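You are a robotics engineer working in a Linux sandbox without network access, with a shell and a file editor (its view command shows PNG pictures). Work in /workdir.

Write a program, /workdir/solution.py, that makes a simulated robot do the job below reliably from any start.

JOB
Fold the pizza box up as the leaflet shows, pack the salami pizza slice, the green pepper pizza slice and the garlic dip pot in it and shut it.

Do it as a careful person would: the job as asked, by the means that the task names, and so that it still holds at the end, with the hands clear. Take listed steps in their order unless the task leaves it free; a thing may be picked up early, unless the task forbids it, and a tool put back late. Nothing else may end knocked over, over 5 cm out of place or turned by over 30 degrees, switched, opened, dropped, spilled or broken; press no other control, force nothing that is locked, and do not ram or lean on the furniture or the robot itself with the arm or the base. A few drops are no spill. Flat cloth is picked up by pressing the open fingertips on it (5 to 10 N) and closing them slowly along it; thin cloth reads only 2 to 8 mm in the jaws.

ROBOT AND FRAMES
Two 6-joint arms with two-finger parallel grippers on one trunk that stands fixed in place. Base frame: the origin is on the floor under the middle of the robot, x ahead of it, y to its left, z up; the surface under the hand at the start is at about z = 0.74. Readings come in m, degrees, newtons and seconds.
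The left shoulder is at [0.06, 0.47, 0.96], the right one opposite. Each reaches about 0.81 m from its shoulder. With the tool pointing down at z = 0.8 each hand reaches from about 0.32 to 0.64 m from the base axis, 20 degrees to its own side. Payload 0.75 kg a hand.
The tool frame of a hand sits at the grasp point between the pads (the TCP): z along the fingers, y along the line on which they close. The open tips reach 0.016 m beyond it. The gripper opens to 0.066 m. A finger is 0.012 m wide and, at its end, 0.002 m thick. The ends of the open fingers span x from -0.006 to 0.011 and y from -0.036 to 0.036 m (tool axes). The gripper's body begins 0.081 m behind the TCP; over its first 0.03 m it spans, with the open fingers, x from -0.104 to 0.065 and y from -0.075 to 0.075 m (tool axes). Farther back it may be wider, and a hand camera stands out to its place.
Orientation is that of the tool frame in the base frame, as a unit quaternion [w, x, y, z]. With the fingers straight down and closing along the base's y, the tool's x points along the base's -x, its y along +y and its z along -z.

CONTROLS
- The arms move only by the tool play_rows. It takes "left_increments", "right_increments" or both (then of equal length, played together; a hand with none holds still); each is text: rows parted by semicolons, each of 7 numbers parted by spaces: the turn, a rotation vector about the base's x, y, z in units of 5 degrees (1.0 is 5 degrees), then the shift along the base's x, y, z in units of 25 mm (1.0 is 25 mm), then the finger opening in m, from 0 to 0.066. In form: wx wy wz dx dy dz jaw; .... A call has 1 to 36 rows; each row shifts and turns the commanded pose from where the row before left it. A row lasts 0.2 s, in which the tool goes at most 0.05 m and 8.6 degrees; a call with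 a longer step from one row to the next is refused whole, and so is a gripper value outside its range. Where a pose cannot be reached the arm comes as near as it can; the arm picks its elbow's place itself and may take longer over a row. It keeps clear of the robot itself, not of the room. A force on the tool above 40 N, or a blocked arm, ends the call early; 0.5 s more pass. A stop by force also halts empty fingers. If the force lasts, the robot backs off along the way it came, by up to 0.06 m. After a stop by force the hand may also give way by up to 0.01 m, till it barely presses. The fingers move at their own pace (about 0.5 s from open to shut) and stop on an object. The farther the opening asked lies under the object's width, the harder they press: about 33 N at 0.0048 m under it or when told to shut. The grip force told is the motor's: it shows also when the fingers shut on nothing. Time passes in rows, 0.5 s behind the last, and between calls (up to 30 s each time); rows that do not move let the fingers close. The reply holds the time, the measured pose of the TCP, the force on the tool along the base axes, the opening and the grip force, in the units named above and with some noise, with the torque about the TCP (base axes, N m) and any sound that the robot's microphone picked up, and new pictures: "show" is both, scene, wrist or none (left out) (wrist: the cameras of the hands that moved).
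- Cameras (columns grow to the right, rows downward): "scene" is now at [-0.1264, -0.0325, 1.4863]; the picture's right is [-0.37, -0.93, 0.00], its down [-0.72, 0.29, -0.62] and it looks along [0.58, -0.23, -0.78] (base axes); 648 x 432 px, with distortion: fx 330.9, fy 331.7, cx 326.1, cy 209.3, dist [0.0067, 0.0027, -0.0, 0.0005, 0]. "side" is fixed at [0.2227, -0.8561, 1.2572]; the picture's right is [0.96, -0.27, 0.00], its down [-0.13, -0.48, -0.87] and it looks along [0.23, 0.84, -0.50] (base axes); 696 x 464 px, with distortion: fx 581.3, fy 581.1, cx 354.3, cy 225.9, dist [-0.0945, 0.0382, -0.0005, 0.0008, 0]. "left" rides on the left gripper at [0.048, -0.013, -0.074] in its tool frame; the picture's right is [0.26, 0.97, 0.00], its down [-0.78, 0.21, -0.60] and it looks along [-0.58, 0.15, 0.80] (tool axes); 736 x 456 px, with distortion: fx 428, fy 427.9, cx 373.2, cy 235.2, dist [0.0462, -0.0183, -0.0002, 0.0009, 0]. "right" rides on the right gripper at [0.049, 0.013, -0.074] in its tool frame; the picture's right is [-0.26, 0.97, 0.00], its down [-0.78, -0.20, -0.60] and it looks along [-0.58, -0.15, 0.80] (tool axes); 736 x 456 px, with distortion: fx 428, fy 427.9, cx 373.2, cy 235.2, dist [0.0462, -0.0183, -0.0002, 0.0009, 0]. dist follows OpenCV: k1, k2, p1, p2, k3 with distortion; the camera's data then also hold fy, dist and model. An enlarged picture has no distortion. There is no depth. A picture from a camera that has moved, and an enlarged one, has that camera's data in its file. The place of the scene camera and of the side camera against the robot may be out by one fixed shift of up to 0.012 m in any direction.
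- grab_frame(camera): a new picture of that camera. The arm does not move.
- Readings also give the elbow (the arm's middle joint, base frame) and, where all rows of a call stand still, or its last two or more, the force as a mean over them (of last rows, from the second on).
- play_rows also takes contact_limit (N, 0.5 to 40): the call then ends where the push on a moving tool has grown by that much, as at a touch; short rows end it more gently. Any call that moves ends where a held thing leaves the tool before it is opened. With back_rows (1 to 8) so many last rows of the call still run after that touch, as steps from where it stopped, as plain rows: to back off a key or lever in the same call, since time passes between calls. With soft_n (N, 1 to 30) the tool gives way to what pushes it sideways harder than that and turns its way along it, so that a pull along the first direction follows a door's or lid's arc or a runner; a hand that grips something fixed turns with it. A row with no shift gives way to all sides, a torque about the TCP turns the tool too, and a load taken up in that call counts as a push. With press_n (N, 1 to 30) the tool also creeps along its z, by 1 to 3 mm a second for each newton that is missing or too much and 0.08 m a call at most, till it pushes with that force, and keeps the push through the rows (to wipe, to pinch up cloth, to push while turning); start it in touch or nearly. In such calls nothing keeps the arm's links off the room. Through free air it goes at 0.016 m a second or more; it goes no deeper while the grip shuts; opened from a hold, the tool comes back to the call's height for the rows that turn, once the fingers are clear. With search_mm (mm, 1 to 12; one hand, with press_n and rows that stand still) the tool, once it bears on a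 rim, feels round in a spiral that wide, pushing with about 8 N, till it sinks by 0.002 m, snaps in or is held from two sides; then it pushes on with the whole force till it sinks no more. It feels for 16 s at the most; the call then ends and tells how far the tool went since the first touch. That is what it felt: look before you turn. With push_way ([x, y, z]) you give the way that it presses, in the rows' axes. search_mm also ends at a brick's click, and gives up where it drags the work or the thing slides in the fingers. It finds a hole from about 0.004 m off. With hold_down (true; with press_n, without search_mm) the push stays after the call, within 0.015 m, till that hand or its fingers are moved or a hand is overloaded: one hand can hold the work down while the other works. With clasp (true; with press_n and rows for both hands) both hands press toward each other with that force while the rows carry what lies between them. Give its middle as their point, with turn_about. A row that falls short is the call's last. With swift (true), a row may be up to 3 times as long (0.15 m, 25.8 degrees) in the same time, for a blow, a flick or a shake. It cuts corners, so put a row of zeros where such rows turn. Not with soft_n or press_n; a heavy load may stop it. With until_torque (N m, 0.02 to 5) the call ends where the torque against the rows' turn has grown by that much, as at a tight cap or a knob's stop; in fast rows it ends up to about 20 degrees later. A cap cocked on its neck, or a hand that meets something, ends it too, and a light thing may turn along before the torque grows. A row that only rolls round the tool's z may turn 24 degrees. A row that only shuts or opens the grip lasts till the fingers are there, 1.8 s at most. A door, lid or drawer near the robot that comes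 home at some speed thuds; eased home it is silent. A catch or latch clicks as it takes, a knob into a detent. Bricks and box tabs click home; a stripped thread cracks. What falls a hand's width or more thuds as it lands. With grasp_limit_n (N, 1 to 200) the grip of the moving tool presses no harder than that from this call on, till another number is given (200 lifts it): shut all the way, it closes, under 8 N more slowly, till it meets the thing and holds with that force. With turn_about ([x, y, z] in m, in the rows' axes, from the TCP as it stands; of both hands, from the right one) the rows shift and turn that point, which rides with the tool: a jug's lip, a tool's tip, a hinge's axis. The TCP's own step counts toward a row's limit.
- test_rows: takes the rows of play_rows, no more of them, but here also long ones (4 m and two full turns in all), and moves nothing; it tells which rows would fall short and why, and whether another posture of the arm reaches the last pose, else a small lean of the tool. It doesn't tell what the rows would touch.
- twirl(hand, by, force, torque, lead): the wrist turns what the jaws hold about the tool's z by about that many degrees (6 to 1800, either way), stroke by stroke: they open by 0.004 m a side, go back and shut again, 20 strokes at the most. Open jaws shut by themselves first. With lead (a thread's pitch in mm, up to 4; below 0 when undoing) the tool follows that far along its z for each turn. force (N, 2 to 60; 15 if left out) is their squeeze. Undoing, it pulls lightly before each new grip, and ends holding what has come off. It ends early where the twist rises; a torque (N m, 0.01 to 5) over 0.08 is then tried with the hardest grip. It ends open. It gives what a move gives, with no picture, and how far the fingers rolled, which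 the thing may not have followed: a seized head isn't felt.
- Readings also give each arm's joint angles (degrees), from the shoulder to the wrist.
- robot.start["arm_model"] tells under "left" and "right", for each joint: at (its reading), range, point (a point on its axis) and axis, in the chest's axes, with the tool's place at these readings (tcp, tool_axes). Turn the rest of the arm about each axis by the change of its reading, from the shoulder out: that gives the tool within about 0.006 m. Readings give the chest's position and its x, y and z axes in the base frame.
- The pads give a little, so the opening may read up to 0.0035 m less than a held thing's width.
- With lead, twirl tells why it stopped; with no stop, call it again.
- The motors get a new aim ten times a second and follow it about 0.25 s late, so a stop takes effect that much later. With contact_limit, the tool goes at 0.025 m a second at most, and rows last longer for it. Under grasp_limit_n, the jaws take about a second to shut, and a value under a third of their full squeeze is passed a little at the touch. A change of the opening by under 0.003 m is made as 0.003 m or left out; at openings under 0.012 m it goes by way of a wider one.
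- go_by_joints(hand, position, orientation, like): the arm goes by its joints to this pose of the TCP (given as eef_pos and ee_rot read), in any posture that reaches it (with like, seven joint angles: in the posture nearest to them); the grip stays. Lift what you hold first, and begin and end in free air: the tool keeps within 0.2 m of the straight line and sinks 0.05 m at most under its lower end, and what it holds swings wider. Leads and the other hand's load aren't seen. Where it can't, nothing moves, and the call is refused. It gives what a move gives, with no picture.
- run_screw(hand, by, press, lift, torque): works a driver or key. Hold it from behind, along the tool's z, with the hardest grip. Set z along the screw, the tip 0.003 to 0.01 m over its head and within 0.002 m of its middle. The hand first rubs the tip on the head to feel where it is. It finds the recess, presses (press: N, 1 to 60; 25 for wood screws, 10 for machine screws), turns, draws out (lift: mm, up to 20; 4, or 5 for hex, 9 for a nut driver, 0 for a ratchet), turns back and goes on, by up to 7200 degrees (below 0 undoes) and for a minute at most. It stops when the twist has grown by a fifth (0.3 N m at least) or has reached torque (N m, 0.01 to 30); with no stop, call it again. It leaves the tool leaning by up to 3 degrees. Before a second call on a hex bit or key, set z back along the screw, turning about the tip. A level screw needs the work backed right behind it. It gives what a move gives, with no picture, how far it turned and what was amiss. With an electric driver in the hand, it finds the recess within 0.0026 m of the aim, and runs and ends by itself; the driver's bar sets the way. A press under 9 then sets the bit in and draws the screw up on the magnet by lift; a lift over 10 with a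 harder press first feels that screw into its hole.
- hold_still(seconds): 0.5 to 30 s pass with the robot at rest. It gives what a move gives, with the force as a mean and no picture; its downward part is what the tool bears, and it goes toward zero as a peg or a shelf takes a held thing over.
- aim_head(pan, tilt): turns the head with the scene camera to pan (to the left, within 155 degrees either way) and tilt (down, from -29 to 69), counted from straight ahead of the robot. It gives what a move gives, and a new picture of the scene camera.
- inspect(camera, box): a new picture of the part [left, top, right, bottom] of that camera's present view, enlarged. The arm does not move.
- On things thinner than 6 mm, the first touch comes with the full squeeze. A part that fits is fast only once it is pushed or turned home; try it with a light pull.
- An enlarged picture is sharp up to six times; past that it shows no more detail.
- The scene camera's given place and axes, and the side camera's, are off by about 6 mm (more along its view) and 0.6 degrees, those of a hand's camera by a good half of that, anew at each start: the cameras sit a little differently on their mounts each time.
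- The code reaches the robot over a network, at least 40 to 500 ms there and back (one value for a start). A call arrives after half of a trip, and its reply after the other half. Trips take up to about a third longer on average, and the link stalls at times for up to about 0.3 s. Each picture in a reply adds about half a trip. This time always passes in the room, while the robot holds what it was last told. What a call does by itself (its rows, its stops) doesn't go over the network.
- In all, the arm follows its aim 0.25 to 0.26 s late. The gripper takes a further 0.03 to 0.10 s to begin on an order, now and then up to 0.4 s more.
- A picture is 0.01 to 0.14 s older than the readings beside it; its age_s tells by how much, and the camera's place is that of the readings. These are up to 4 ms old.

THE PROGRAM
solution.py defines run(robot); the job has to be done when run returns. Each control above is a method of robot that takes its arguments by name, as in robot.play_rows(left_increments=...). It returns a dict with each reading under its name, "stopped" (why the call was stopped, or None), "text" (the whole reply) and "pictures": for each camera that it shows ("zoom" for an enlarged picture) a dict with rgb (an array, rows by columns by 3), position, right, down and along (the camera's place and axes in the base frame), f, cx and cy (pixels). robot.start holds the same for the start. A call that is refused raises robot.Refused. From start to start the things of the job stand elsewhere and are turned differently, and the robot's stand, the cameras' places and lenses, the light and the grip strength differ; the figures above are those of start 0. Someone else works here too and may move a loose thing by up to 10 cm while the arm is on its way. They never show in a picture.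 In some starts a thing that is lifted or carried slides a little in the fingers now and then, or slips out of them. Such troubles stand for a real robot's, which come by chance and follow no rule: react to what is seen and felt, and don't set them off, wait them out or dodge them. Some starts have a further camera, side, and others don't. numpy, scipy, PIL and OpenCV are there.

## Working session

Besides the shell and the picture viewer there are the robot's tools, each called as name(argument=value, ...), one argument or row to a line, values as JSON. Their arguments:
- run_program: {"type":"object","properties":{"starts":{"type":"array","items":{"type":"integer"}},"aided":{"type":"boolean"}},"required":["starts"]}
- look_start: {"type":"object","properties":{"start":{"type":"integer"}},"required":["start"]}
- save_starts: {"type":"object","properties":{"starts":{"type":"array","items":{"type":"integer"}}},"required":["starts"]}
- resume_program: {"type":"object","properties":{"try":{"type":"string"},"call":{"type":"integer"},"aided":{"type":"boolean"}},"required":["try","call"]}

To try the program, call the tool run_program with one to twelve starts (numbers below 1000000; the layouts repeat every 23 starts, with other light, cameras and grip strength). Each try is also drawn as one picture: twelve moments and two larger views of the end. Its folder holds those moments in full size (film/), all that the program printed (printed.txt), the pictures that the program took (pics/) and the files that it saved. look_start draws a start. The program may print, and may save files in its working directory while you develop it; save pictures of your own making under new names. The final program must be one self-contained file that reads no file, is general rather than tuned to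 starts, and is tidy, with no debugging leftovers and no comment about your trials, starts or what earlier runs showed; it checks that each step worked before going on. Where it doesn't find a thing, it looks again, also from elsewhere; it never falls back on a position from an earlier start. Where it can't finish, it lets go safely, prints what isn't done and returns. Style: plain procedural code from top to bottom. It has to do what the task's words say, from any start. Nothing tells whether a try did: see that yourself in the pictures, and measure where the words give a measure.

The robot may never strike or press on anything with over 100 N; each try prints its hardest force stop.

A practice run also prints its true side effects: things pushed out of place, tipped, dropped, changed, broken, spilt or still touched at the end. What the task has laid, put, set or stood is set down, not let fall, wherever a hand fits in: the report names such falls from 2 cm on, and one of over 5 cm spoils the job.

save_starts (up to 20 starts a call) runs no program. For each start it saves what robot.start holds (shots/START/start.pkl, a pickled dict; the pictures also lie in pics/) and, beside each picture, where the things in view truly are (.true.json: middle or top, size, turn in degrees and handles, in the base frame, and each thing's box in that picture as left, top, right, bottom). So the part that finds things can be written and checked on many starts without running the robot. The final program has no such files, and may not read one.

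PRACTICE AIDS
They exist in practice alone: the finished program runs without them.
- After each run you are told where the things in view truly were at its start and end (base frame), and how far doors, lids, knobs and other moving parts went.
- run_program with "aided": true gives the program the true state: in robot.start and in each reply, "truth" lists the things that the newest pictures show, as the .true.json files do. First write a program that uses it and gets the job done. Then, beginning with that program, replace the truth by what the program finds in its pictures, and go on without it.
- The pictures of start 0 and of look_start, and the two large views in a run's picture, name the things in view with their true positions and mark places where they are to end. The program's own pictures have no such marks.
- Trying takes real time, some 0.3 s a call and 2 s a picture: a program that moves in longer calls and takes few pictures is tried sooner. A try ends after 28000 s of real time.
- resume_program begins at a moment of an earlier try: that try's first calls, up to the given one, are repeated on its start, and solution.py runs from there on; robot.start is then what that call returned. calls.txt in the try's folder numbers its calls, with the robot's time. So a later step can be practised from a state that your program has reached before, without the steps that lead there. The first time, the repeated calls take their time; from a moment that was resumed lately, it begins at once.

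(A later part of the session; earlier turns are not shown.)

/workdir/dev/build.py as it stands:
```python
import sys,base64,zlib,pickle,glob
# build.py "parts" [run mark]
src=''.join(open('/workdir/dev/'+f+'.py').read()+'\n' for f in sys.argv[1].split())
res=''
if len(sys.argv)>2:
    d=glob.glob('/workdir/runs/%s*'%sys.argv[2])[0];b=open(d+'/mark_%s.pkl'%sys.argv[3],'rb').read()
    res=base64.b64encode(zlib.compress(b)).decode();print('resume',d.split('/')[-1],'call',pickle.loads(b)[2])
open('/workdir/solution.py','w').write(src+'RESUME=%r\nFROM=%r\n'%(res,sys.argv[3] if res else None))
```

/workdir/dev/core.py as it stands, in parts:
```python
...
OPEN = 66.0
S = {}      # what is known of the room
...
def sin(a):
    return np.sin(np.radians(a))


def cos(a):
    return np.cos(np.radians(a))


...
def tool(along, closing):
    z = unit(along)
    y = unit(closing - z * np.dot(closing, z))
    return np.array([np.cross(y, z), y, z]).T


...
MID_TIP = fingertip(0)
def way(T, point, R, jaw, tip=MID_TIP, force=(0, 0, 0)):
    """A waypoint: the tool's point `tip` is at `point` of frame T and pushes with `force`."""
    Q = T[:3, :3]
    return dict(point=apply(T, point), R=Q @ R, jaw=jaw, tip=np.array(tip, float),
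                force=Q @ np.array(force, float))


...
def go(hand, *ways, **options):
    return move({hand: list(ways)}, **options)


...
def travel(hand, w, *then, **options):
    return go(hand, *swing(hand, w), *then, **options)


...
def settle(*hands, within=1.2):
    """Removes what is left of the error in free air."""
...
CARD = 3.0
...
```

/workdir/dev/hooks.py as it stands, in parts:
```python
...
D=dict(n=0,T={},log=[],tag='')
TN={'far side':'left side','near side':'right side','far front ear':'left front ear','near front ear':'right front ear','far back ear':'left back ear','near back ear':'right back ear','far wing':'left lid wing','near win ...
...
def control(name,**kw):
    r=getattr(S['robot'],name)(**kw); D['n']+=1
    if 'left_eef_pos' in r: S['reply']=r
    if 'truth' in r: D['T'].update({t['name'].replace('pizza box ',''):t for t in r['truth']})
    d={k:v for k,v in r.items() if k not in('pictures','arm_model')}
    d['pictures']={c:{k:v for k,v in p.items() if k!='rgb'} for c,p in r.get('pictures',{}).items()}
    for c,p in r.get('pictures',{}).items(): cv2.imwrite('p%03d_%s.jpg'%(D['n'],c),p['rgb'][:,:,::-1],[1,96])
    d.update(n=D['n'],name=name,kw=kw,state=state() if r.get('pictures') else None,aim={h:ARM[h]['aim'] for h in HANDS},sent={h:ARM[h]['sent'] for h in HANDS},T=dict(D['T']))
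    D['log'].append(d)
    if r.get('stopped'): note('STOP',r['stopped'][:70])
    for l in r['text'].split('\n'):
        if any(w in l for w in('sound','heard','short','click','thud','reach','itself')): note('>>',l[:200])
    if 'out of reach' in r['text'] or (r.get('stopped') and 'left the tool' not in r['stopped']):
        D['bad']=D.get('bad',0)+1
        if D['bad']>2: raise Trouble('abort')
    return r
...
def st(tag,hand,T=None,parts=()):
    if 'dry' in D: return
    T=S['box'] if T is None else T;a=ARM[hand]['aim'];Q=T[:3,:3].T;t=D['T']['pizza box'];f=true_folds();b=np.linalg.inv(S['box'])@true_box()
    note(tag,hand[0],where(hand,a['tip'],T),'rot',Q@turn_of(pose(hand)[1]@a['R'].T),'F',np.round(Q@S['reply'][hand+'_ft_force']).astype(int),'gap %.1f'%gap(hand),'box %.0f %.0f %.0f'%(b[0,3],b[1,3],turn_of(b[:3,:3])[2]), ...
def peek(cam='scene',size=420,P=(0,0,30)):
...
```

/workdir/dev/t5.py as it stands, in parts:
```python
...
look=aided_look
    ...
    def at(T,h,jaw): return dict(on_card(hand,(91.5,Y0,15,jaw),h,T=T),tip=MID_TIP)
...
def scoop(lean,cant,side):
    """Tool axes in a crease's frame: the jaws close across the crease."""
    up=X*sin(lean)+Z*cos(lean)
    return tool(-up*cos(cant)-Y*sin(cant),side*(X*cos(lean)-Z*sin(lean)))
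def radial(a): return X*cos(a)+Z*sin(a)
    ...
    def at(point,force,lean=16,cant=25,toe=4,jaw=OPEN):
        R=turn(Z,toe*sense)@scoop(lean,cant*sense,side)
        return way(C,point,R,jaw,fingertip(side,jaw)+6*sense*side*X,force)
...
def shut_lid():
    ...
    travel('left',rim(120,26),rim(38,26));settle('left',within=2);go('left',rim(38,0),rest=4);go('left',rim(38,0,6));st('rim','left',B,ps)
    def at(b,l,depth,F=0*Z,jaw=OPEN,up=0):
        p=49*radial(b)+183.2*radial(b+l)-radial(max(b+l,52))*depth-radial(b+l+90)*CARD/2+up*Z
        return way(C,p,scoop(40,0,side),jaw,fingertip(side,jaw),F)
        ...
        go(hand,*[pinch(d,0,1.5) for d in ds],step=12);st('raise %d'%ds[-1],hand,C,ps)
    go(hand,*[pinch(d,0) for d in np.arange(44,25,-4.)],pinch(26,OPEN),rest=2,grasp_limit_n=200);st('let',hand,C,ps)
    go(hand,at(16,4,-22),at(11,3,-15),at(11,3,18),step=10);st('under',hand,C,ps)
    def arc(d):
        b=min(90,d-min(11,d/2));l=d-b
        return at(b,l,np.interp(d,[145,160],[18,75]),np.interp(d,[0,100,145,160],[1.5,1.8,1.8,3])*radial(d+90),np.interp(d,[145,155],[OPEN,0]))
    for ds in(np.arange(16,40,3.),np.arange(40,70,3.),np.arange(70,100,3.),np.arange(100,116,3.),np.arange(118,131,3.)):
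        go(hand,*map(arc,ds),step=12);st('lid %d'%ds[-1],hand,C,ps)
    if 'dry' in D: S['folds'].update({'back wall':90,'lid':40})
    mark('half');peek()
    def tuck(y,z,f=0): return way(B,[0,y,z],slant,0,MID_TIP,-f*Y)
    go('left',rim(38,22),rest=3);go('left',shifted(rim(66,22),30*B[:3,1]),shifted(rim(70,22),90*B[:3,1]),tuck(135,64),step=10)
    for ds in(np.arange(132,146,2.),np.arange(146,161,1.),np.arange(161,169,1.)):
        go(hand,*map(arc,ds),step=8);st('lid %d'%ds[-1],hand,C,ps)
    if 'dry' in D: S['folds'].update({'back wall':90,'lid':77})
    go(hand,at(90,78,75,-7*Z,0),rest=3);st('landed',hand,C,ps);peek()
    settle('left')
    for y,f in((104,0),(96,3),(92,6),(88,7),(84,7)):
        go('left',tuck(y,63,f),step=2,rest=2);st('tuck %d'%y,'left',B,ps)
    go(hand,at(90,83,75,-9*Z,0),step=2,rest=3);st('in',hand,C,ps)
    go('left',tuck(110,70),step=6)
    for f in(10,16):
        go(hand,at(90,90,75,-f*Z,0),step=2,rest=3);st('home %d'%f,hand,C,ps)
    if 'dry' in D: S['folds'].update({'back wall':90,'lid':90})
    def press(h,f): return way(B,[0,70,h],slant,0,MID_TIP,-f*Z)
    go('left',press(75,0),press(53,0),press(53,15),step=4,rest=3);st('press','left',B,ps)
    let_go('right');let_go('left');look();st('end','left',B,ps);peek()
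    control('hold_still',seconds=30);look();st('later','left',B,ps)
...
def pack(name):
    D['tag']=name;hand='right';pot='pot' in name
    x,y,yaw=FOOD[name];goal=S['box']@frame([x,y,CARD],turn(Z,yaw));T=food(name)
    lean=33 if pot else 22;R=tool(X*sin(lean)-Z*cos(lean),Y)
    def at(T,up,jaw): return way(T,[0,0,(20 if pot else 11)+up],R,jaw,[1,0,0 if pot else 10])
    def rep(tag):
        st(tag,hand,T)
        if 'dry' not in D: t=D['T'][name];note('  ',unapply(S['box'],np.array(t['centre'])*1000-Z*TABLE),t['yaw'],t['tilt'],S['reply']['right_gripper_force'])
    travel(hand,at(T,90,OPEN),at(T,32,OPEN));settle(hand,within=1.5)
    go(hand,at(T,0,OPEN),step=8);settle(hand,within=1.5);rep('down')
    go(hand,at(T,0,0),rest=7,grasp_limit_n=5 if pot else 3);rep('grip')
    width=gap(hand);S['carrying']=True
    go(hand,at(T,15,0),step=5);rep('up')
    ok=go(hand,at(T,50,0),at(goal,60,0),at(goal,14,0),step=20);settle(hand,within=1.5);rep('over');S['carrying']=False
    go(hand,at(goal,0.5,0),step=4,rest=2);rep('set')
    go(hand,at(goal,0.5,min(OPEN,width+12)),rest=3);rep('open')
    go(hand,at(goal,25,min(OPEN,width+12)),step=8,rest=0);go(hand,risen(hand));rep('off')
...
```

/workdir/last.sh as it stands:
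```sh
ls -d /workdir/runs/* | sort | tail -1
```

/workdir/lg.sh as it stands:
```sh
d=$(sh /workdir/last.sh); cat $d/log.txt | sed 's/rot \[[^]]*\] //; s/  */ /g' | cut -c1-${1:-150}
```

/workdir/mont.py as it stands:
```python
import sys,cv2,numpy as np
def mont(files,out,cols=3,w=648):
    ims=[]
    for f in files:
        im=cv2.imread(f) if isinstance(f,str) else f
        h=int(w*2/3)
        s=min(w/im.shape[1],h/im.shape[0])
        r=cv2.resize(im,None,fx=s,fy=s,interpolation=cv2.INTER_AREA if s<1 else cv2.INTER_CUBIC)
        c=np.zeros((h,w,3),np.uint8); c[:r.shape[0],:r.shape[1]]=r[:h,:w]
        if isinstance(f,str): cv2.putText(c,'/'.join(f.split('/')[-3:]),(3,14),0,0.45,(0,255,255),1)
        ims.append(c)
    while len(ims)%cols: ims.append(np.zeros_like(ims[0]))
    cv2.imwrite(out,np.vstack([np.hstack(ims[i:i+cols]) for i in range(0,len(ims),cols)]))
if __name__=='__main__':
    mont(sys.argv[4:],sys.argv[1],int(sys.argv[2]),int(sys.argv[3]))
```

```bash
cd /workdir; sh lg.sh 130 | head -150
```

```text
298 MARK close
301 grip l [89. 40.4 30.2] F [ 1 -1 0] gap 2.2 box -2 0 1 
305 there l [92.1 38.7 31.1] F [ 4 -3 3] gap 2.2 box -44 -47 -17 
317 down r [-0.3 -1.2 12. ] F [-2 0 7] gap 65.4 box 0 -0 -0 
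317 [ 304.7 -430.5 22. ] 92.0 0 0.1
318 grip r [ 0.8 -2.5 12.1] F [-2 -8 7] gap 36.0 box 0 -0 -0 
318 [ 307.5 -429.2 22. ] 94.0 0 8.8
319 up r [ 0.8 3.8 14.7] F [ 0 0 -6] gap 36.6 box 0 -0 -0 
319 [ 301.6 -429.8 25. ] 94.0 2 4.3
323 over r [451.3 204.3 13.6] F [ 7 -6 -5] gap 36.6 box 0 -0 -0 
323 [ 44.9 -15.4 26. ] 72.0 2 4.5
324 set r [450.2 205.6 0.1] F [-12 7 3] gap 36.6 box 0 -0 -0 
324 [ 44. -16.5 14. ] 72.0 0 4.2
325 open r [451.1 204.6 0.6] F [-7 3 2] gap 47.7 box 0 -0 -0 
325 [ 44. -16.5 13. ] 72.0 0 0.1
327 off r [452.6 205.3 97.1] F [ 1 0 -5] gap 47.7 box 0 -0 -0 
327 [ 44. -16.5 13. ] 72.0 0 0.1
335 down r [ 0.2 -1.5 12.1] F [-1 -7 -3] gap 65.7 box 0 -0 -0 
335 [ 221.2 -449.3 22. ] 101.0 0 0.0
336 grip r [ 0.3 -0.8 12. ] F [-1 -6 0] gap 40.0 box 0 -0 -0 
336 [ 223.1 -448.1 22. ] 102.0 0 1.6
337 up r [ 1. 2.6 20.7] F [-2 -3 -5] gap 40.0 box 0 -0 -0 
337 [ 219.2 -449.6 28. ] 102.0 6 1.8
341 over r [495.7 128.7 12.9] F [ 6 -5 -6] gap 40.0 box -10 2 -5 
341 [-45.4 -17.8 22. ] 98.0 10 1.1
342 set r [496.1 128.1 3. ] F [-7 6 3] gap 40.0 box -10 2 -5 
342 [-45.5 -16.8 15. ] 98.0 2 1.6
343 open r [496.6 127.8 2.9] F [-1 1 2] gap 51.8 box -10 2 -5 
343 [-45.5 -16.8 13. ] 98.0 0 0.1
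345 off r [498.5 128.1 98.4] F [ 0 0 -4] gap 51.8 box -10 2 -5 
345 [-45.5 -16.8 13. ] 98.0 0 0.1
351 down r [ 0.6 -2.2 20.6] F [ 1 -6 -5] gap 65.7 box -10 2 -5 
351 [ 134.7 -468.5 23. ] -83.0 0 0.2
352 grip r [-0.4 -1.6 20.7] F [ 1 -6 -1] gap 46.8 box -10 2 -5 
352 [ 136.7 -468.3 23. ] -83.0 0 5.1
353 up r [-0.5 -0.4 34.2] F [ 1 -7 -6] gap 46.8 box -10 2 -5 
353 [ 135.8 -469.4 36. ] -83.0 0 4.7
357 over r [522.6 79.9 24.5] F [ 5 -3 -5] gap 47.1 box -10 2 -5 
357 [ 0.8 40.3 28. ] -88.0 2 4.1
358 set r [525.2 79.1 16.1] F [-15 7 3] gap 47.1 box -10 2 -5 
358 [ 1.5 43.4 20. ] -88.0 3 4.3
359 open r [525.1 78.2 15.8] F [-11 4 2] gap 59.2 box -10 2 -5 
359 [ 2.5 43.5 14. ] -88.0 0 0.0
361 off r [524.5 80.7 98.6] F [ 3 -2 -5] gap 59.2 box -10 2 -5 
361 [ 2.5 43.5 14. ] -88.0 0 0.1
366 MARK lid
371 rim l [92.5 38.8 37.7] F [-3 0 8] gap 1.9 box 1 0 0 0.0 -0.0 98.4 89.1 78.5
374 pinch r [235.4 -1.2 20.5] F [ 0 -1 3] gap 2.8 box 1 0 0 0.0 -0.0 98.4 89.1 74.5
375 raise 20 r [215.6 1. 99.8] F [ 6 -3 -1] gap 2.2 box 2 -1 0 0.0 9.7 98.4 89.1 68.9
376 raise 48 r [146.6 0.3 183.6] F [12 -4 -2] gap 2.2 box 2 -1 0 0.0 34.1 98.4 89.1 54.7
377 let r [202.5 -0.7 119.8] F [-8 4 -2] gap 66.0 box 2 -1 0 0.0 7.7 98.4 89.1 65.3
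378 under r [215.9 1.6 38.4] F [ 6 -2 4] gap 66.0 box 2 -1 0 0.0 3.2 98.4 89.1 65.3
379 lid 37 r [179. 1.8 120.3] F [ 0 0 -6] gap 66.0 box 2 -1 0 0.0 6.0 98.4 89.1 65.3
380 lid 67 r [ 91.1 -1.8 192. ] F [ 8 -3 -2] gap 66.0 box 2 -1 0 0.0 6.0 98.4 89.1 65.3
381 lid 97 r [-16.5 -2.6 209.3] F [11 -4 -3] gap 66.0 box 2 -1 0 0.0 6.0 98.4 89.1 65.3
382 lid 115 r [-69.3 -3.2 192.7] F [13 -5 -2] gap 66.0 box 2 -1 0 0.0 6.0 98.4 89.1 65.3
383 lid 130 r [-105.5 -3.5 168.2] F [17 -4 -1] gap 66.0 box 2 -1 0 0.0 6.0 98.4 89.1 65.3
383 MARK half
387 lid 144 r [-132.1 -2.9 138.2] F [20 -6 0] gap 66.0 box 2 -1 0 0.0 6.0 98.4 89.1 65.3
388 lid 160 r [-98.4 -5.4 72.6] F [-15 4 -5] gap 0.0 box 2 -1 0 0.0 6.0 98.4 89.1 65.3
389 lid 168 r [-101.6 -2.1 61. ] F [10 -4 4] gap 0.0 box 2 -1 0 0.0 6.0 98.4 89.1 65.3
390 landed r [-100.4 -3. 54. ] F [ 2 -1 4] gap 0.0 box 2 -1 0 0.0 6.0 98.4 89.1 65.3
393 tuck 104 l [ 1.7 103.3 62. ] F [-7 2 4] gap 0.0 box 2 -1 0 0.0 6.0 98.4 89.1 65.3
394 tuck 96 l [-0.8 90.5 62.5] F [-4 2 2] gap 0.0 box 2 -1 0 0.0 6.0 98.4 89.1 65.3
395 tuck 92 l [-1.9 80.3 63.9] F [-5 3 2] gap 0.0 box 2 -1 0 0.0 6.0 98.4 89.1 65.3
396 tuck 88 l [-3.1 74.3 64.4] F [-7 3 3] gap 0.0 box 2 -1 0 0.0 6.0 98.4 89.1 65.3
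397 tuck 84 l [-3.8 70. 64.6] F [-7 3 3] gap 0.0 box 2 -1 0 0.0 6.0 98.4 89.1 65.3
398 in r [-98. -4.1 39.1] F [ 6 -2 2] gap 0.0 box 2 -1 0 0.0 6.0 98.4 89.1 65.3
400 home 10 r [-98.4 -4.1 24.6] F [3 0 4] gap 0.0 box 2 -1 0 0.0 6.0 98.4 89.1 65.3
401 home 16 r [-93.2 -7.4 11. ] F [0 0 3] gap 0.0 box 2 -1 0 0.0 6.0 98.4 89.1 65.3
402 press l [-2.1 71.1 43.9] F [ 4 -1 9] gap 0.0 box 2 -1 0 0.0 6.0 98.4 89.1 65.3
409 end l [-103.2 309.4 195.8] F [ 7 -1 1] gap 66.0 box 0 0 0 0.0 6.0 98.4 89.1 65.3
412 later l [-105.7 310.5 194.9] F [ 2 0 -1] gap 66.0 box 0 0 0 0.0 6.0 98.4 89.1 65.3
412 MARK end
412 END {'front wall': 89.4, 'wall top': 91.4, 'inner wall': 87.7, 'lid': 6.0, 'flap': 65.3, 'far side': 90.1, 'near side': 91.4, 
```

```bash
cd /workdir/dev; python3 - <<'E'
s=open('t5.py').read()
a=s.index("    def at(b,l,depth,F=0*Z,jaw=OPEN,up=0):");b=s.index("    if 'dry' in D: S['folds'].update({'back wall':90,'lid':40})")
s=s[:a]+"""    def at(b,l,r,F=0*Z,up=0):
        p=49*radial(b)+r*radial(b+l)-radial(b+l+90)*CARD/2+up*Z;lean=np.interp(b+l,[60,150],[55,35])
        return way(C,p,C[:3,:3].T@B[:3,:3]@tool(-Z*cos(lean)+Y*sin(lean),-X),0,MID_TIP,F)
    f=S['folds']['flap']
    def pinch(d,jaw,F=0,up=0):
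        e=f+0.82*d;p=49*radial(0.9*d)+183.2*radial(d)+(22+up)*radial(e)
        return way(C,p,scoop(90-e,CANT,side),jaw,MID_TIP,F*(radial(d+90)+1.5*radial(d)))
    travel(hand,pinch(0,36,0,70),pinch(0,36));settle(hand,within=2)
    go(hand,pinch(0,0),rest=4,grasp_limit_n=10);st('pinch',hand,C,ps);look()
    for ds in(np.arange(2,27,2.),np.arange(28,55,2.)):
        go(hand,*[pinch(d,0,1.5) for d in ds],step=12);st('raise %d'%ds[-1],hand,C,ps)
    go(hand,*[pinch(d,0) for d in np.arange(50,37,-4.)],pinch(38,50),rest=2,grasp_limit_n=200);st('let',hand,C,ps)
    go(hand,pinch(38,50,0,40),at(32,0,250),at(12,0,225),step=20);look();st('rest',hand,C,ps)
    go(hand,at(12,0,155),step=10);st('under',hand,C,ps)
    def arc(d):
        b=min(90,d-min(11,d/8));l=d-b
        return at(b,l,np.interp(d,[50,80,100,130],[155,100,100,115]),np.interp(d,[20,80,145,160],[1,2.5,2.5,3])*radial(d+90))
    for ds in(np.arange(15,45,3.),np.arange(45,70,3.),np.arange(70,100,3.),np.arange(100,116,3.),np.arange(118,131,3.)):
        go(hand,*map(arc,ds),step=12);look();st('lid %d'%ds[-1],hand,C,ps)
"""+s[b:]
s=s.replace("at(90,78,75,-7*Z,0)","at(90,78,115,-6*Z)").replace("at(90,83,75,-9*Z,0)","at(90,83,115,-8*Z)").replace("at(90,90,75,-f*Z,0)","at(90,90,115,-f*Z)")
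s=s.replace("grasp_limit_n=5 if pot else 3","grasp_limit_n=5 if pot else 4").replace("at(T,50,0),at(goal,60,0),at(goal,14,0),step=20","at(T,70,0),at(goal,76,0),at(goal,14,0),step=20")
s=s.replace("    go(hand,at(goal,0.5,0),step=4,rest=2);rep('set')","    go(hand,at(goal,-1,0),step=4,rest=2);rep('set')").replace("at(goal,0.5,min(","at(goal,-1,min(")
open('t5.py','w').write(s)
s=open('hooks.py').read()
s=s.replace("*[f[p] for p in parts])","*[str(f[p])+('' if TN.get(p,p) in D.get('seen',[]) else '?') for p in parts])")
s=s.replace("    d={k:v for k,v in r.items() if k not in('pictures','arm_model')}","    if 'truth' in r: D['seen']=[t['name'].replace('pizza box ','') for t in r['truth']]\n    d={k:v for k,v in r.items() if k not in('pictures','arm_model')}")
open('hooks.py','w').write(s)
E
python3 build.py "core hooks t5 main";  python3 dry.py -v -e "S['folds'].update({n:90 for n in PANELS if n not in LPS[:2]});S['folds']['flap']=79;S['box']=frame([352,102,0],turn(Z,-6));lid()" | cut -c1-140 | head -70; python3 build.py "core hooks t5 main" 033 close
```

```text
lid shut_lid 178 hh 999  | l  [26 40 96 61 46 65]
lid shut_lid 178 hh 999  | l  [26 40 96 61 46 65]
lid shut_lid 178 hh 999  | l  [26 40 96 61 46 65]
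lid shut_lid 186 hh 324  | r  [ 36  21 123  17  29  27]
lid shut_lid 187 hh 324  | r  [ 36  21 123  17  29  27]
lid shut_lid 189 hh 265  | r  [47 20 99 -7 69 56]
lid shut_lid 189 hh 187  | r  [ 57  45  46 -16 118  59]
lid shut_lid 190 hh 199  | r  [ 52  27  82 -11  89  60]
lid shut_lid 191 hh 234  | r jump 24 [   7   24  140   92   53 -161]
lid shut_lid 192 hh 335  | r  [  21   29  135  105   49 -160]
lid shut_lid 197 hh 298  | r  [  28   13  131   92   43 -133]
lid shut_lid 197 hh 214  | r  [  40   17  116   85   34 -114]
lid shut_lid 197 hh 140  | r  [ 49  26  98  60  29 -83]
lid shut_lid 197 hh 107  | r  [ 52  31  86  43  32 -63]
lid shut_lid 197 hh 81  | r  [ 54  37  75  32  36 -51]
lid shut_lid 201 hh 81  | l pan 10 far wing [26 40 96 61 46 65]
lid shut_lid 201 hh 86  | l pan 11 far wing [ 16  22 124  65  47  48]
lid shut_lid 203 hh 142  | r  [ 56  43  67  26  40 -44]
lid shut_lid 203 hh 116  | r  [ 57  49  61  24  41 -41]
lid shut_lid 203 hh 104  | r pan 4 lid [ 57  52  59  24  40 -42]
lid shut_lid 205 hh 104  | r  [ 57  52  59  24  40 -42]
lid shut_lid 208 hh 79  | l  [ 21  23 123  67  45  50]
lid shut_lid 208 hh 73  | l  [ 22  24 122  68  44  51]
lid shut_lid 208 hh 70  | l  [ 23  24 122  68  44  51]
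lid shut_lid 208 hh 66  | l  [ 23  24 122  68  43  51]
lid shut_lid 208 hh 62  | l  [ 24  24 122  69  43  52]
lid shut_lid 209 hh 57  | r  [ 57  53  59  24  39 -42]
lid shut_lid 210 hh 60  | l  [ 20  22 123  66  46  51]
lid shut_lid 212 hh 66  | r  [ 57  54  59  25  38 -43]
lid shut_lid 212 hh 66  | r  [ 57  54  59  25  38 -43]
lid shut_lid 215 hh 28  | l  [ 26  26 121  71  42  51]
lid let_go 29 hh 43  | r fin 0 lid [ 57  53  58  24  39 -42]
lid clear 23 hh 53  | r  [ 57  49  57  22  44 -39]
lid clear 24 hh 80  | r  [  9 -17 130   0  67   0]
lid let_go 29 hh 543  | l fin 0 lid [ 26  24 121  69  42  54]
lid clear 23 hh 535  | l  [ 26  17 120  62  46  64]
lid clear 24 hh 541  | l  [  9 -17 130   0  67   0]
resume 033_start15 call 298
```

```bash
cd /workdir/dev; sed -i 's/go(hand,pinch(38,50,0,40),at(32,0,250),at(12,0,225),step=20)/go(hand,pinch(38,50,0,40),shifted(pinch(38,0,0,40),90*C[:3,0]),rest=0);travel(hand,at(30,0,250),at(12,0,225),step=20)/' t5.py; python3 build.py "core hooks t5 main";  python3 dry.py -e "S['folds'].update({n:90 for n in PANELS if n not in LPS[:2]});S['folds']['flap']=79;S['box']=frame([352,102,0],turn(Z,-6));lid()" | cut -c1-140 | head -70; python3 build.py "core hooks t5 main" 033 close
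```

```text
lid shut_lid 201 hh 81  | l pan 10 far wing [26 40 96 61 46 65]
lid shut_lid 201 hh 86  | l pan 11 far wing [ 16  22 124  65  47  48]
lid shut_lid 203 hh 104  | r pan 4 lid [ 57  52  59  24  40 -42]
lid let_go 29 hh 43  | r fin 0 lid [ 57  53  58  24  39 -42]
lid let_go 29 hh 543  | l fin 0 lid [ 26  24 121  69  42  54]
resume 033_start15 call 298
```

resume_program(
  try="033_start15",
  call=298,
  aided=true,
)

```text
start 15: the program ran to its end; ended at 1050 s after 122 calls; force stops 0; side effects: none; picture: runs/035_start15/film.png
truly, at the start (base frame, m): pizza box middle [0.431, 0.124, 0.741], turned 178.0 degrees; salami pizza slice middle [0.611, -0.359, 0.762], turned 92.0 degrees; pizza box inside top [0.431, 0.122, 0.743], turned 178.0 degrees; green pepper pizza slice middle [0.526, -0.368, 0.762], turned 101.0 degrees; garlic dip pot middle [0.439, -0.378, 0.763], turned -83.0 degrees; pizza board middle [0.526, -0.368, 0.746], turned -83.0 degrees; pizza box right back ear middle [0.311, 0.007, 0.741], turned to 0.0 degrees (shut 90.0, open 0.0); pizza box right side middle [0.315, 0.127, 0.741], turned to 0.0 degrees (shut 90.0, open 0.0); pizza box back wall middle [0.427, 0.003, 0.741], turned to -0.0 degrees (shut 90.0, open 0.0); pizza box lid flap middle [0.421, -0.225, 0.741], turned to 0.0 degrees (shut 90.0, open 0.0); pizza box right lid wing middle [0.318, -0.114, 0.741], turned to 0.0 degrees (shut 90.0, open 0.0); pizza box lid middle [0.424, -0.113, 0.741], turned to 0.0 degrees (shut 90.0, open 0.0); pizza box right front ear middle [0.319, 0.25, 0.741], turned to -0.0 degrees (shut 90.0, open 0.0); pizza box left back ear middle [0.543, 0.0, 0.741], turned to 0.0 degrees (shut 90.0, open 0.0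); pizza box left side middle [0.547, 0.12, 0.741], turned to 0.0 degrees (shut 90.0, open 0.0); pizza box front wall middle [0.435, 0.245, 0.741], turned to -0.0 degrees (shut 90.0, open 0.0)
truly, at the end (base frame, m): pizza box middle [0.362, 0.113, 0.742], turned 174.0 degrees; salami pizza slice middle [0.406, 0.096, 0.753], turned 71.0 degrees; green pepper pizza slice middle [0.315, 0.105, 0.753], turned 98.0 degrees; garlic dip pot middle [0.368, 0.154, 0.754], turned -89.0 degrees; pizza box lid flap middle [0.373, 0.209, 0.842], turned to -7.7 degrees (shut 90.0, open 0.0); pizza box wall top middle [0.372, 0.206, 0.79], turned to 94.9 degrees (shut 90.0, open 0.0); pizza box front wall middle [0.373, 0.209, 0.766], turned to 89.4 degrees (shut 90.0, open 0.0); pizza box inner wall middle [0.372, 0.202, 0.766], turned to 84.3 degrees (shut 90.0, open 0.0); pizza board middle [0.525, -0.368, 0.746], turned -83.0 degrees; pizza box right lid wing middle [0.275, 0.119, 0.794], turned to 89.0 degrees (shut 90.0, open 0.0); pizza box right side middle [0.272, 0.123, 0.766], turned to 90.9 degrees (shut 90.0, open 0.0); pizza box lid middle [0.361, 0.102, 0.812], turned to 80.0 degrees (shut 90.0, open 0.0); pizza box left lid wing middle [0.446, 0.1, 0.795], turned to 98.0 degrees (shut 90.0, open 0.0); pizza box left side middle [0.453, 0.103, 0.766], turned to 89.7 degrees (shut 90.0, open 0.0); pizza box right back ear middle [0.289, 0.027, 0.766], turned to 89.4 degrees (shut 90.0, open 0.0)
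truly, parts that move: pizza box right back ear turns from 90 (shut) to 0 (open) degrees: 0 at the start, 0 to 90.2 on the way, 89.4 at the end; pizza box right side turns from 90 (shut) to 0 (open) degrees: 0 at the start, 0 to 91.5 on the way, 90.9 at the end; pizza box back wall turns from 90 (shut) to 0 (open) degrees: -0 at the start, -0 to 90.6 on the way, 86.2 at the end; pizza box lid flap turns from 90 (shut) to 0 (open) degrees: 0 at the start, -47 to 78.6 on the way, -7.7 at the end; pizza box right lid wing turns from 90 (shut) to 0 (open) degrees: 0 at the start, 0 to 89.1 on the way, 89 at the end; pizza box lid turns from 90 (shut) to 0 (open) degrees: 0 at the start, -3.5 to 93 on the way, 80 at the end; pizza box right front ear turns from 90 (shut) to 0 (open) degrees: -0 at the start, -0 to -0 on the way, -0 at the end; pizza box left back ear turns from 90 (shut) to 0 (open) degrees: 0 at the start, 0 to 90.1 on the way, 89.3 at the end
```

```bash
cd /workdir; sh lg.sh 130 | grep -vE "^[0-9]+ (down|open|off|over)" | head -150
```

```text
298 MARK close
301 grip l [89.7 39.7 30.2] F [ 2 -2 0] gap 2.2 box -1 0 1 
305 there l [93. 40.4 31. ] F [ 8 -4 3] gap 2.2 box -42 -45 -17 
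317 [ 303.9 -432.6 22. ] 92.0 0 0.0
318 grip r [-0.1 -0.7 12.4] F [ 0 -8 0] gap 38.4 box 0 0 -0 
318 [ 304.9 -432.5 22. ] 94.0 0 2.9
319 up r [ 0.4 4.9 15. ] F [ 0 0 -6] gap 38.4 box 0 0 -0 
319 [ 299.9 -433. 25. ] 94.0 2 2.8
323 [ 45.5 -12.3 25. ] 72.0 7 2.8
324 set r [455.8 202.2 1.8] F [-11 8 3] gap 38.1 box 0 0 -0 
324 [ 45.5 -12.3 14. ] 71.0 1 3.1
325 [ 45.5 -12.3 13. ] 71.0 0 0.1
327 [ 45.5 -12.3 13. ] 71.0 0 0.2
335 [ 220.4 -451.4 22. ] 101.0 0 0.1
336 grip r [-0.6 0.6 12. ] F [ 0 -1 1] gap 38.1 box 0 0 -0 
336 [ 221.4 -451.3 22. ] 101.0 0 2.8
337 up r [ 0.1 3.4 19.9] F [-1 -4 -6] gap 38.1 box 0 0 -0 
337 [ 218.4 -451.6 30. ] 101.0 1 2.5
341 [-45.7 -14.9 24. ] 98.0 8 2.8
342 set r [499.7 126.5 1.1] F [-6 5 2] gap 38.1 box 0 0 -0 
342 [-45.8 -13.9 15. ] 98.0 0 2.8
343 [-45.8 -13.9 13. ] 98.0 0 0.0
345 [-45.8 -13.9 13. ] 98.0 0 0.1
348 [ 133.9 -470.6 23. ] -83.0 0 0.0
349 grip r [-0. -2.9 20.2] F [1 5 2] gap 47.1 box 0 0 -0 
349 [ 136.9 -470.3 23. ] -82.0 0 4.1
350 up r [ 0.1 -2.2 35.2] F [ 1 -8 -7] gap 47.1 box 0 0 -0 
350 [ 136.9 -470.3 38. ] -82.0 0 4.3
354 [ 0.9 39.3 29. ] -88.0 0 4.2
355 set r [523.7 77.8 12.7] F [-11 7 4] gap 47.1 box 0 0 -0 
355 [ 1.8 40.4 18. ] -88.0 0 4.2
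356 [ 1.8 40.4 14. ] -88.0 0 0.0
358 [ 1.8 40.4 14. ] -88.0 0 0.0
363 MARK lid
368 rim l [91.1 39.5 37.4] F [ 4 -3 7] gap 1.9 box 0 0 -0 0.0 -0.0 98.4 89.1? 78.6
371 pinch r [234.7 -1.9 21.2] F [0 0 3] gap 2.2 box 0 0 -0 0.0 -0.0 98.4 89.1 77.3
373 raise 26 r [203.1 0.2 122.5] F [ 5 -5 -2] gap 2.5 box 1 -1 1 15.9 12.5 98.4 89.1 70.0
374 raise 54 r [125.6 -0.4 202.8] F [16 -9 -6] gap 2.2 box 1 -1 1 43.1 13.0 98.4 89.1 66.9
375 let r [176.9 0.4 159.8] F [-11 6 -1] gap 49.6 box 0 -1 1 7.7 -3.5 98.4 89.1 71.7
378 rest r [267.9 1.3 56.1] F [ 0 -4 5] gap 0.0 box 0 0 0 7.7 -3.5 98.4 89.1 71.7
379 under r [212. 6.2 37. ] F [15 -6 7] gap 0.0 box 4 15 -3 12.8 -2.5 98.4 89.1 72.7
381 lid 42 r [156.8 6.9 137.5] F [ 6 -1 -4] gap 0.0 box 0 0 0 29.9 12.6 98.4 89.1 72.7
383 lid 69 r [ 66.6 -0.9 154.5] F [ 8 -6 1] gap 0.0 box 0 0 0 53.7 12.4 98.4 89.1 72.7
385 lid 97 r [ -9.1 -2.8 146. ] F [10 -6 1] gap 0.0 box 0 0 0 81.0 10.8 98.4 89.1 72.7
387 lid 115 r [-44.2 -3.1 142.5] F [12 -7 1] gap 0.0 box 0 0 0 90.5 17.3 98.4 89.1 72.7
389 lid 130 r [-70.9 -1.8 130.5] F [13 -6 1] gap 0.0 box 0 0 0 90.5 34.4 98.4 89.1 72.7
389 MARK half
393 lid 144 r [-91.8 -2.1 111.8] F [13 -6 2] gap 0.0 box -1 3 0 90.5 49.6 98.3 89.1 72.7
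394 lid 160 r [-106. -2.1 81.5] F [13 -5 4] gap 0.0 box -1 3 0 90.5 71.3 98.3 89.1 72.7
395 lid 168 r [-110.2 -1.8 66.2] F [13 -6 5] gap 0.0 box -1 3 0 90.5 81.9 98.3 89.1 65.5
396 landed r [-110.4 -2. 64.2] F [ 1 -1 5] gap 0.0 box -1 3 0 90.4 83.4 98.3 89.1 59.6
401 tuck 104 l [ 3.7 108.9 62.4] F [-7 6 4] gap 0.0 box -1 3 0 87.6 87.6 98.3 89.1 46.8
402 tuck 96 l [ 6.3 104.4 62.3] F [-8 11 5] gap 0.0 box 0 -1 0 87.0 88.5 98.2 89.0 43.8
403 tuck 92 l [ 4.4 90.5 64.6] F [-5 7 4] gap 0.0 box 1 -10 1 87.1 89.2 98.1 89.0 37.5
404 tuck 88 l [-3.5 75.7 65.5] F [-6 3 2] gap 0.0 box 2 -12 2 87.7 88.7 98.0 89.0 37.6
405 tuck 84 l [-3.3 71.9 65.5] F [-6 4 4] gap 0.0 box 2 -12 2 87.8 88.6 98.0 89.0 37.7
406 in r [-111. 0.8 58.2] F [ 9 -3 12] gap 0.0 box 2 -11 2 90.5 87.4 98.0 89.0 24.4
408 home 10 r [-115.8 3. 56.1] F [15 -6 21] gap 0.0 box 3 -7 2 90.6 88.6 98.0 89.0 -0.6
409 home 16 r [-116.2 3. 56. ] F [ 3 0 24] gap 0.0 box 3 -7 2 90.6 88.6 98.0 89.0 -1.4
410 press l [ 2. 68.1 52.9] F [-2 -1 16] gap 0.0 box 3 -7 2 89.6 90.8 98.0 89.0 -46.2
417 end l [-87.6 318.1 194.5] F [ 7 -2 0] gap 66.0 box 0 0 -0 86.2? 80.0 98.0 89.0 -7.7
420 later l [-89.7 319.2 194. ] F [ 1 -1 -1] gap 66.0 box 0 0 -0 86.2? 80.0 98.0 89.0 -7.7
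420 MARK end
420 END {'front wall': 89.4, 'wall top': 94.9, 'inner wall': 84.3, 'back wall': 86.2, 'lid': 80.0, 'flap': -7.7, 'far side': 89.7,
```

```bash
cd /workdir; ls runs/035_start15/*zoom*; python3 mont.py m.png 2 600 runs/035_start15/*zoom*
```

```text
runs/035_start15/p363_zoom.jpg
runs/035_start15/p390_zoom.jpg
runs/035_start15/p397_zoom.jpg
runs/035_start15/p418_zoom.jpg
```

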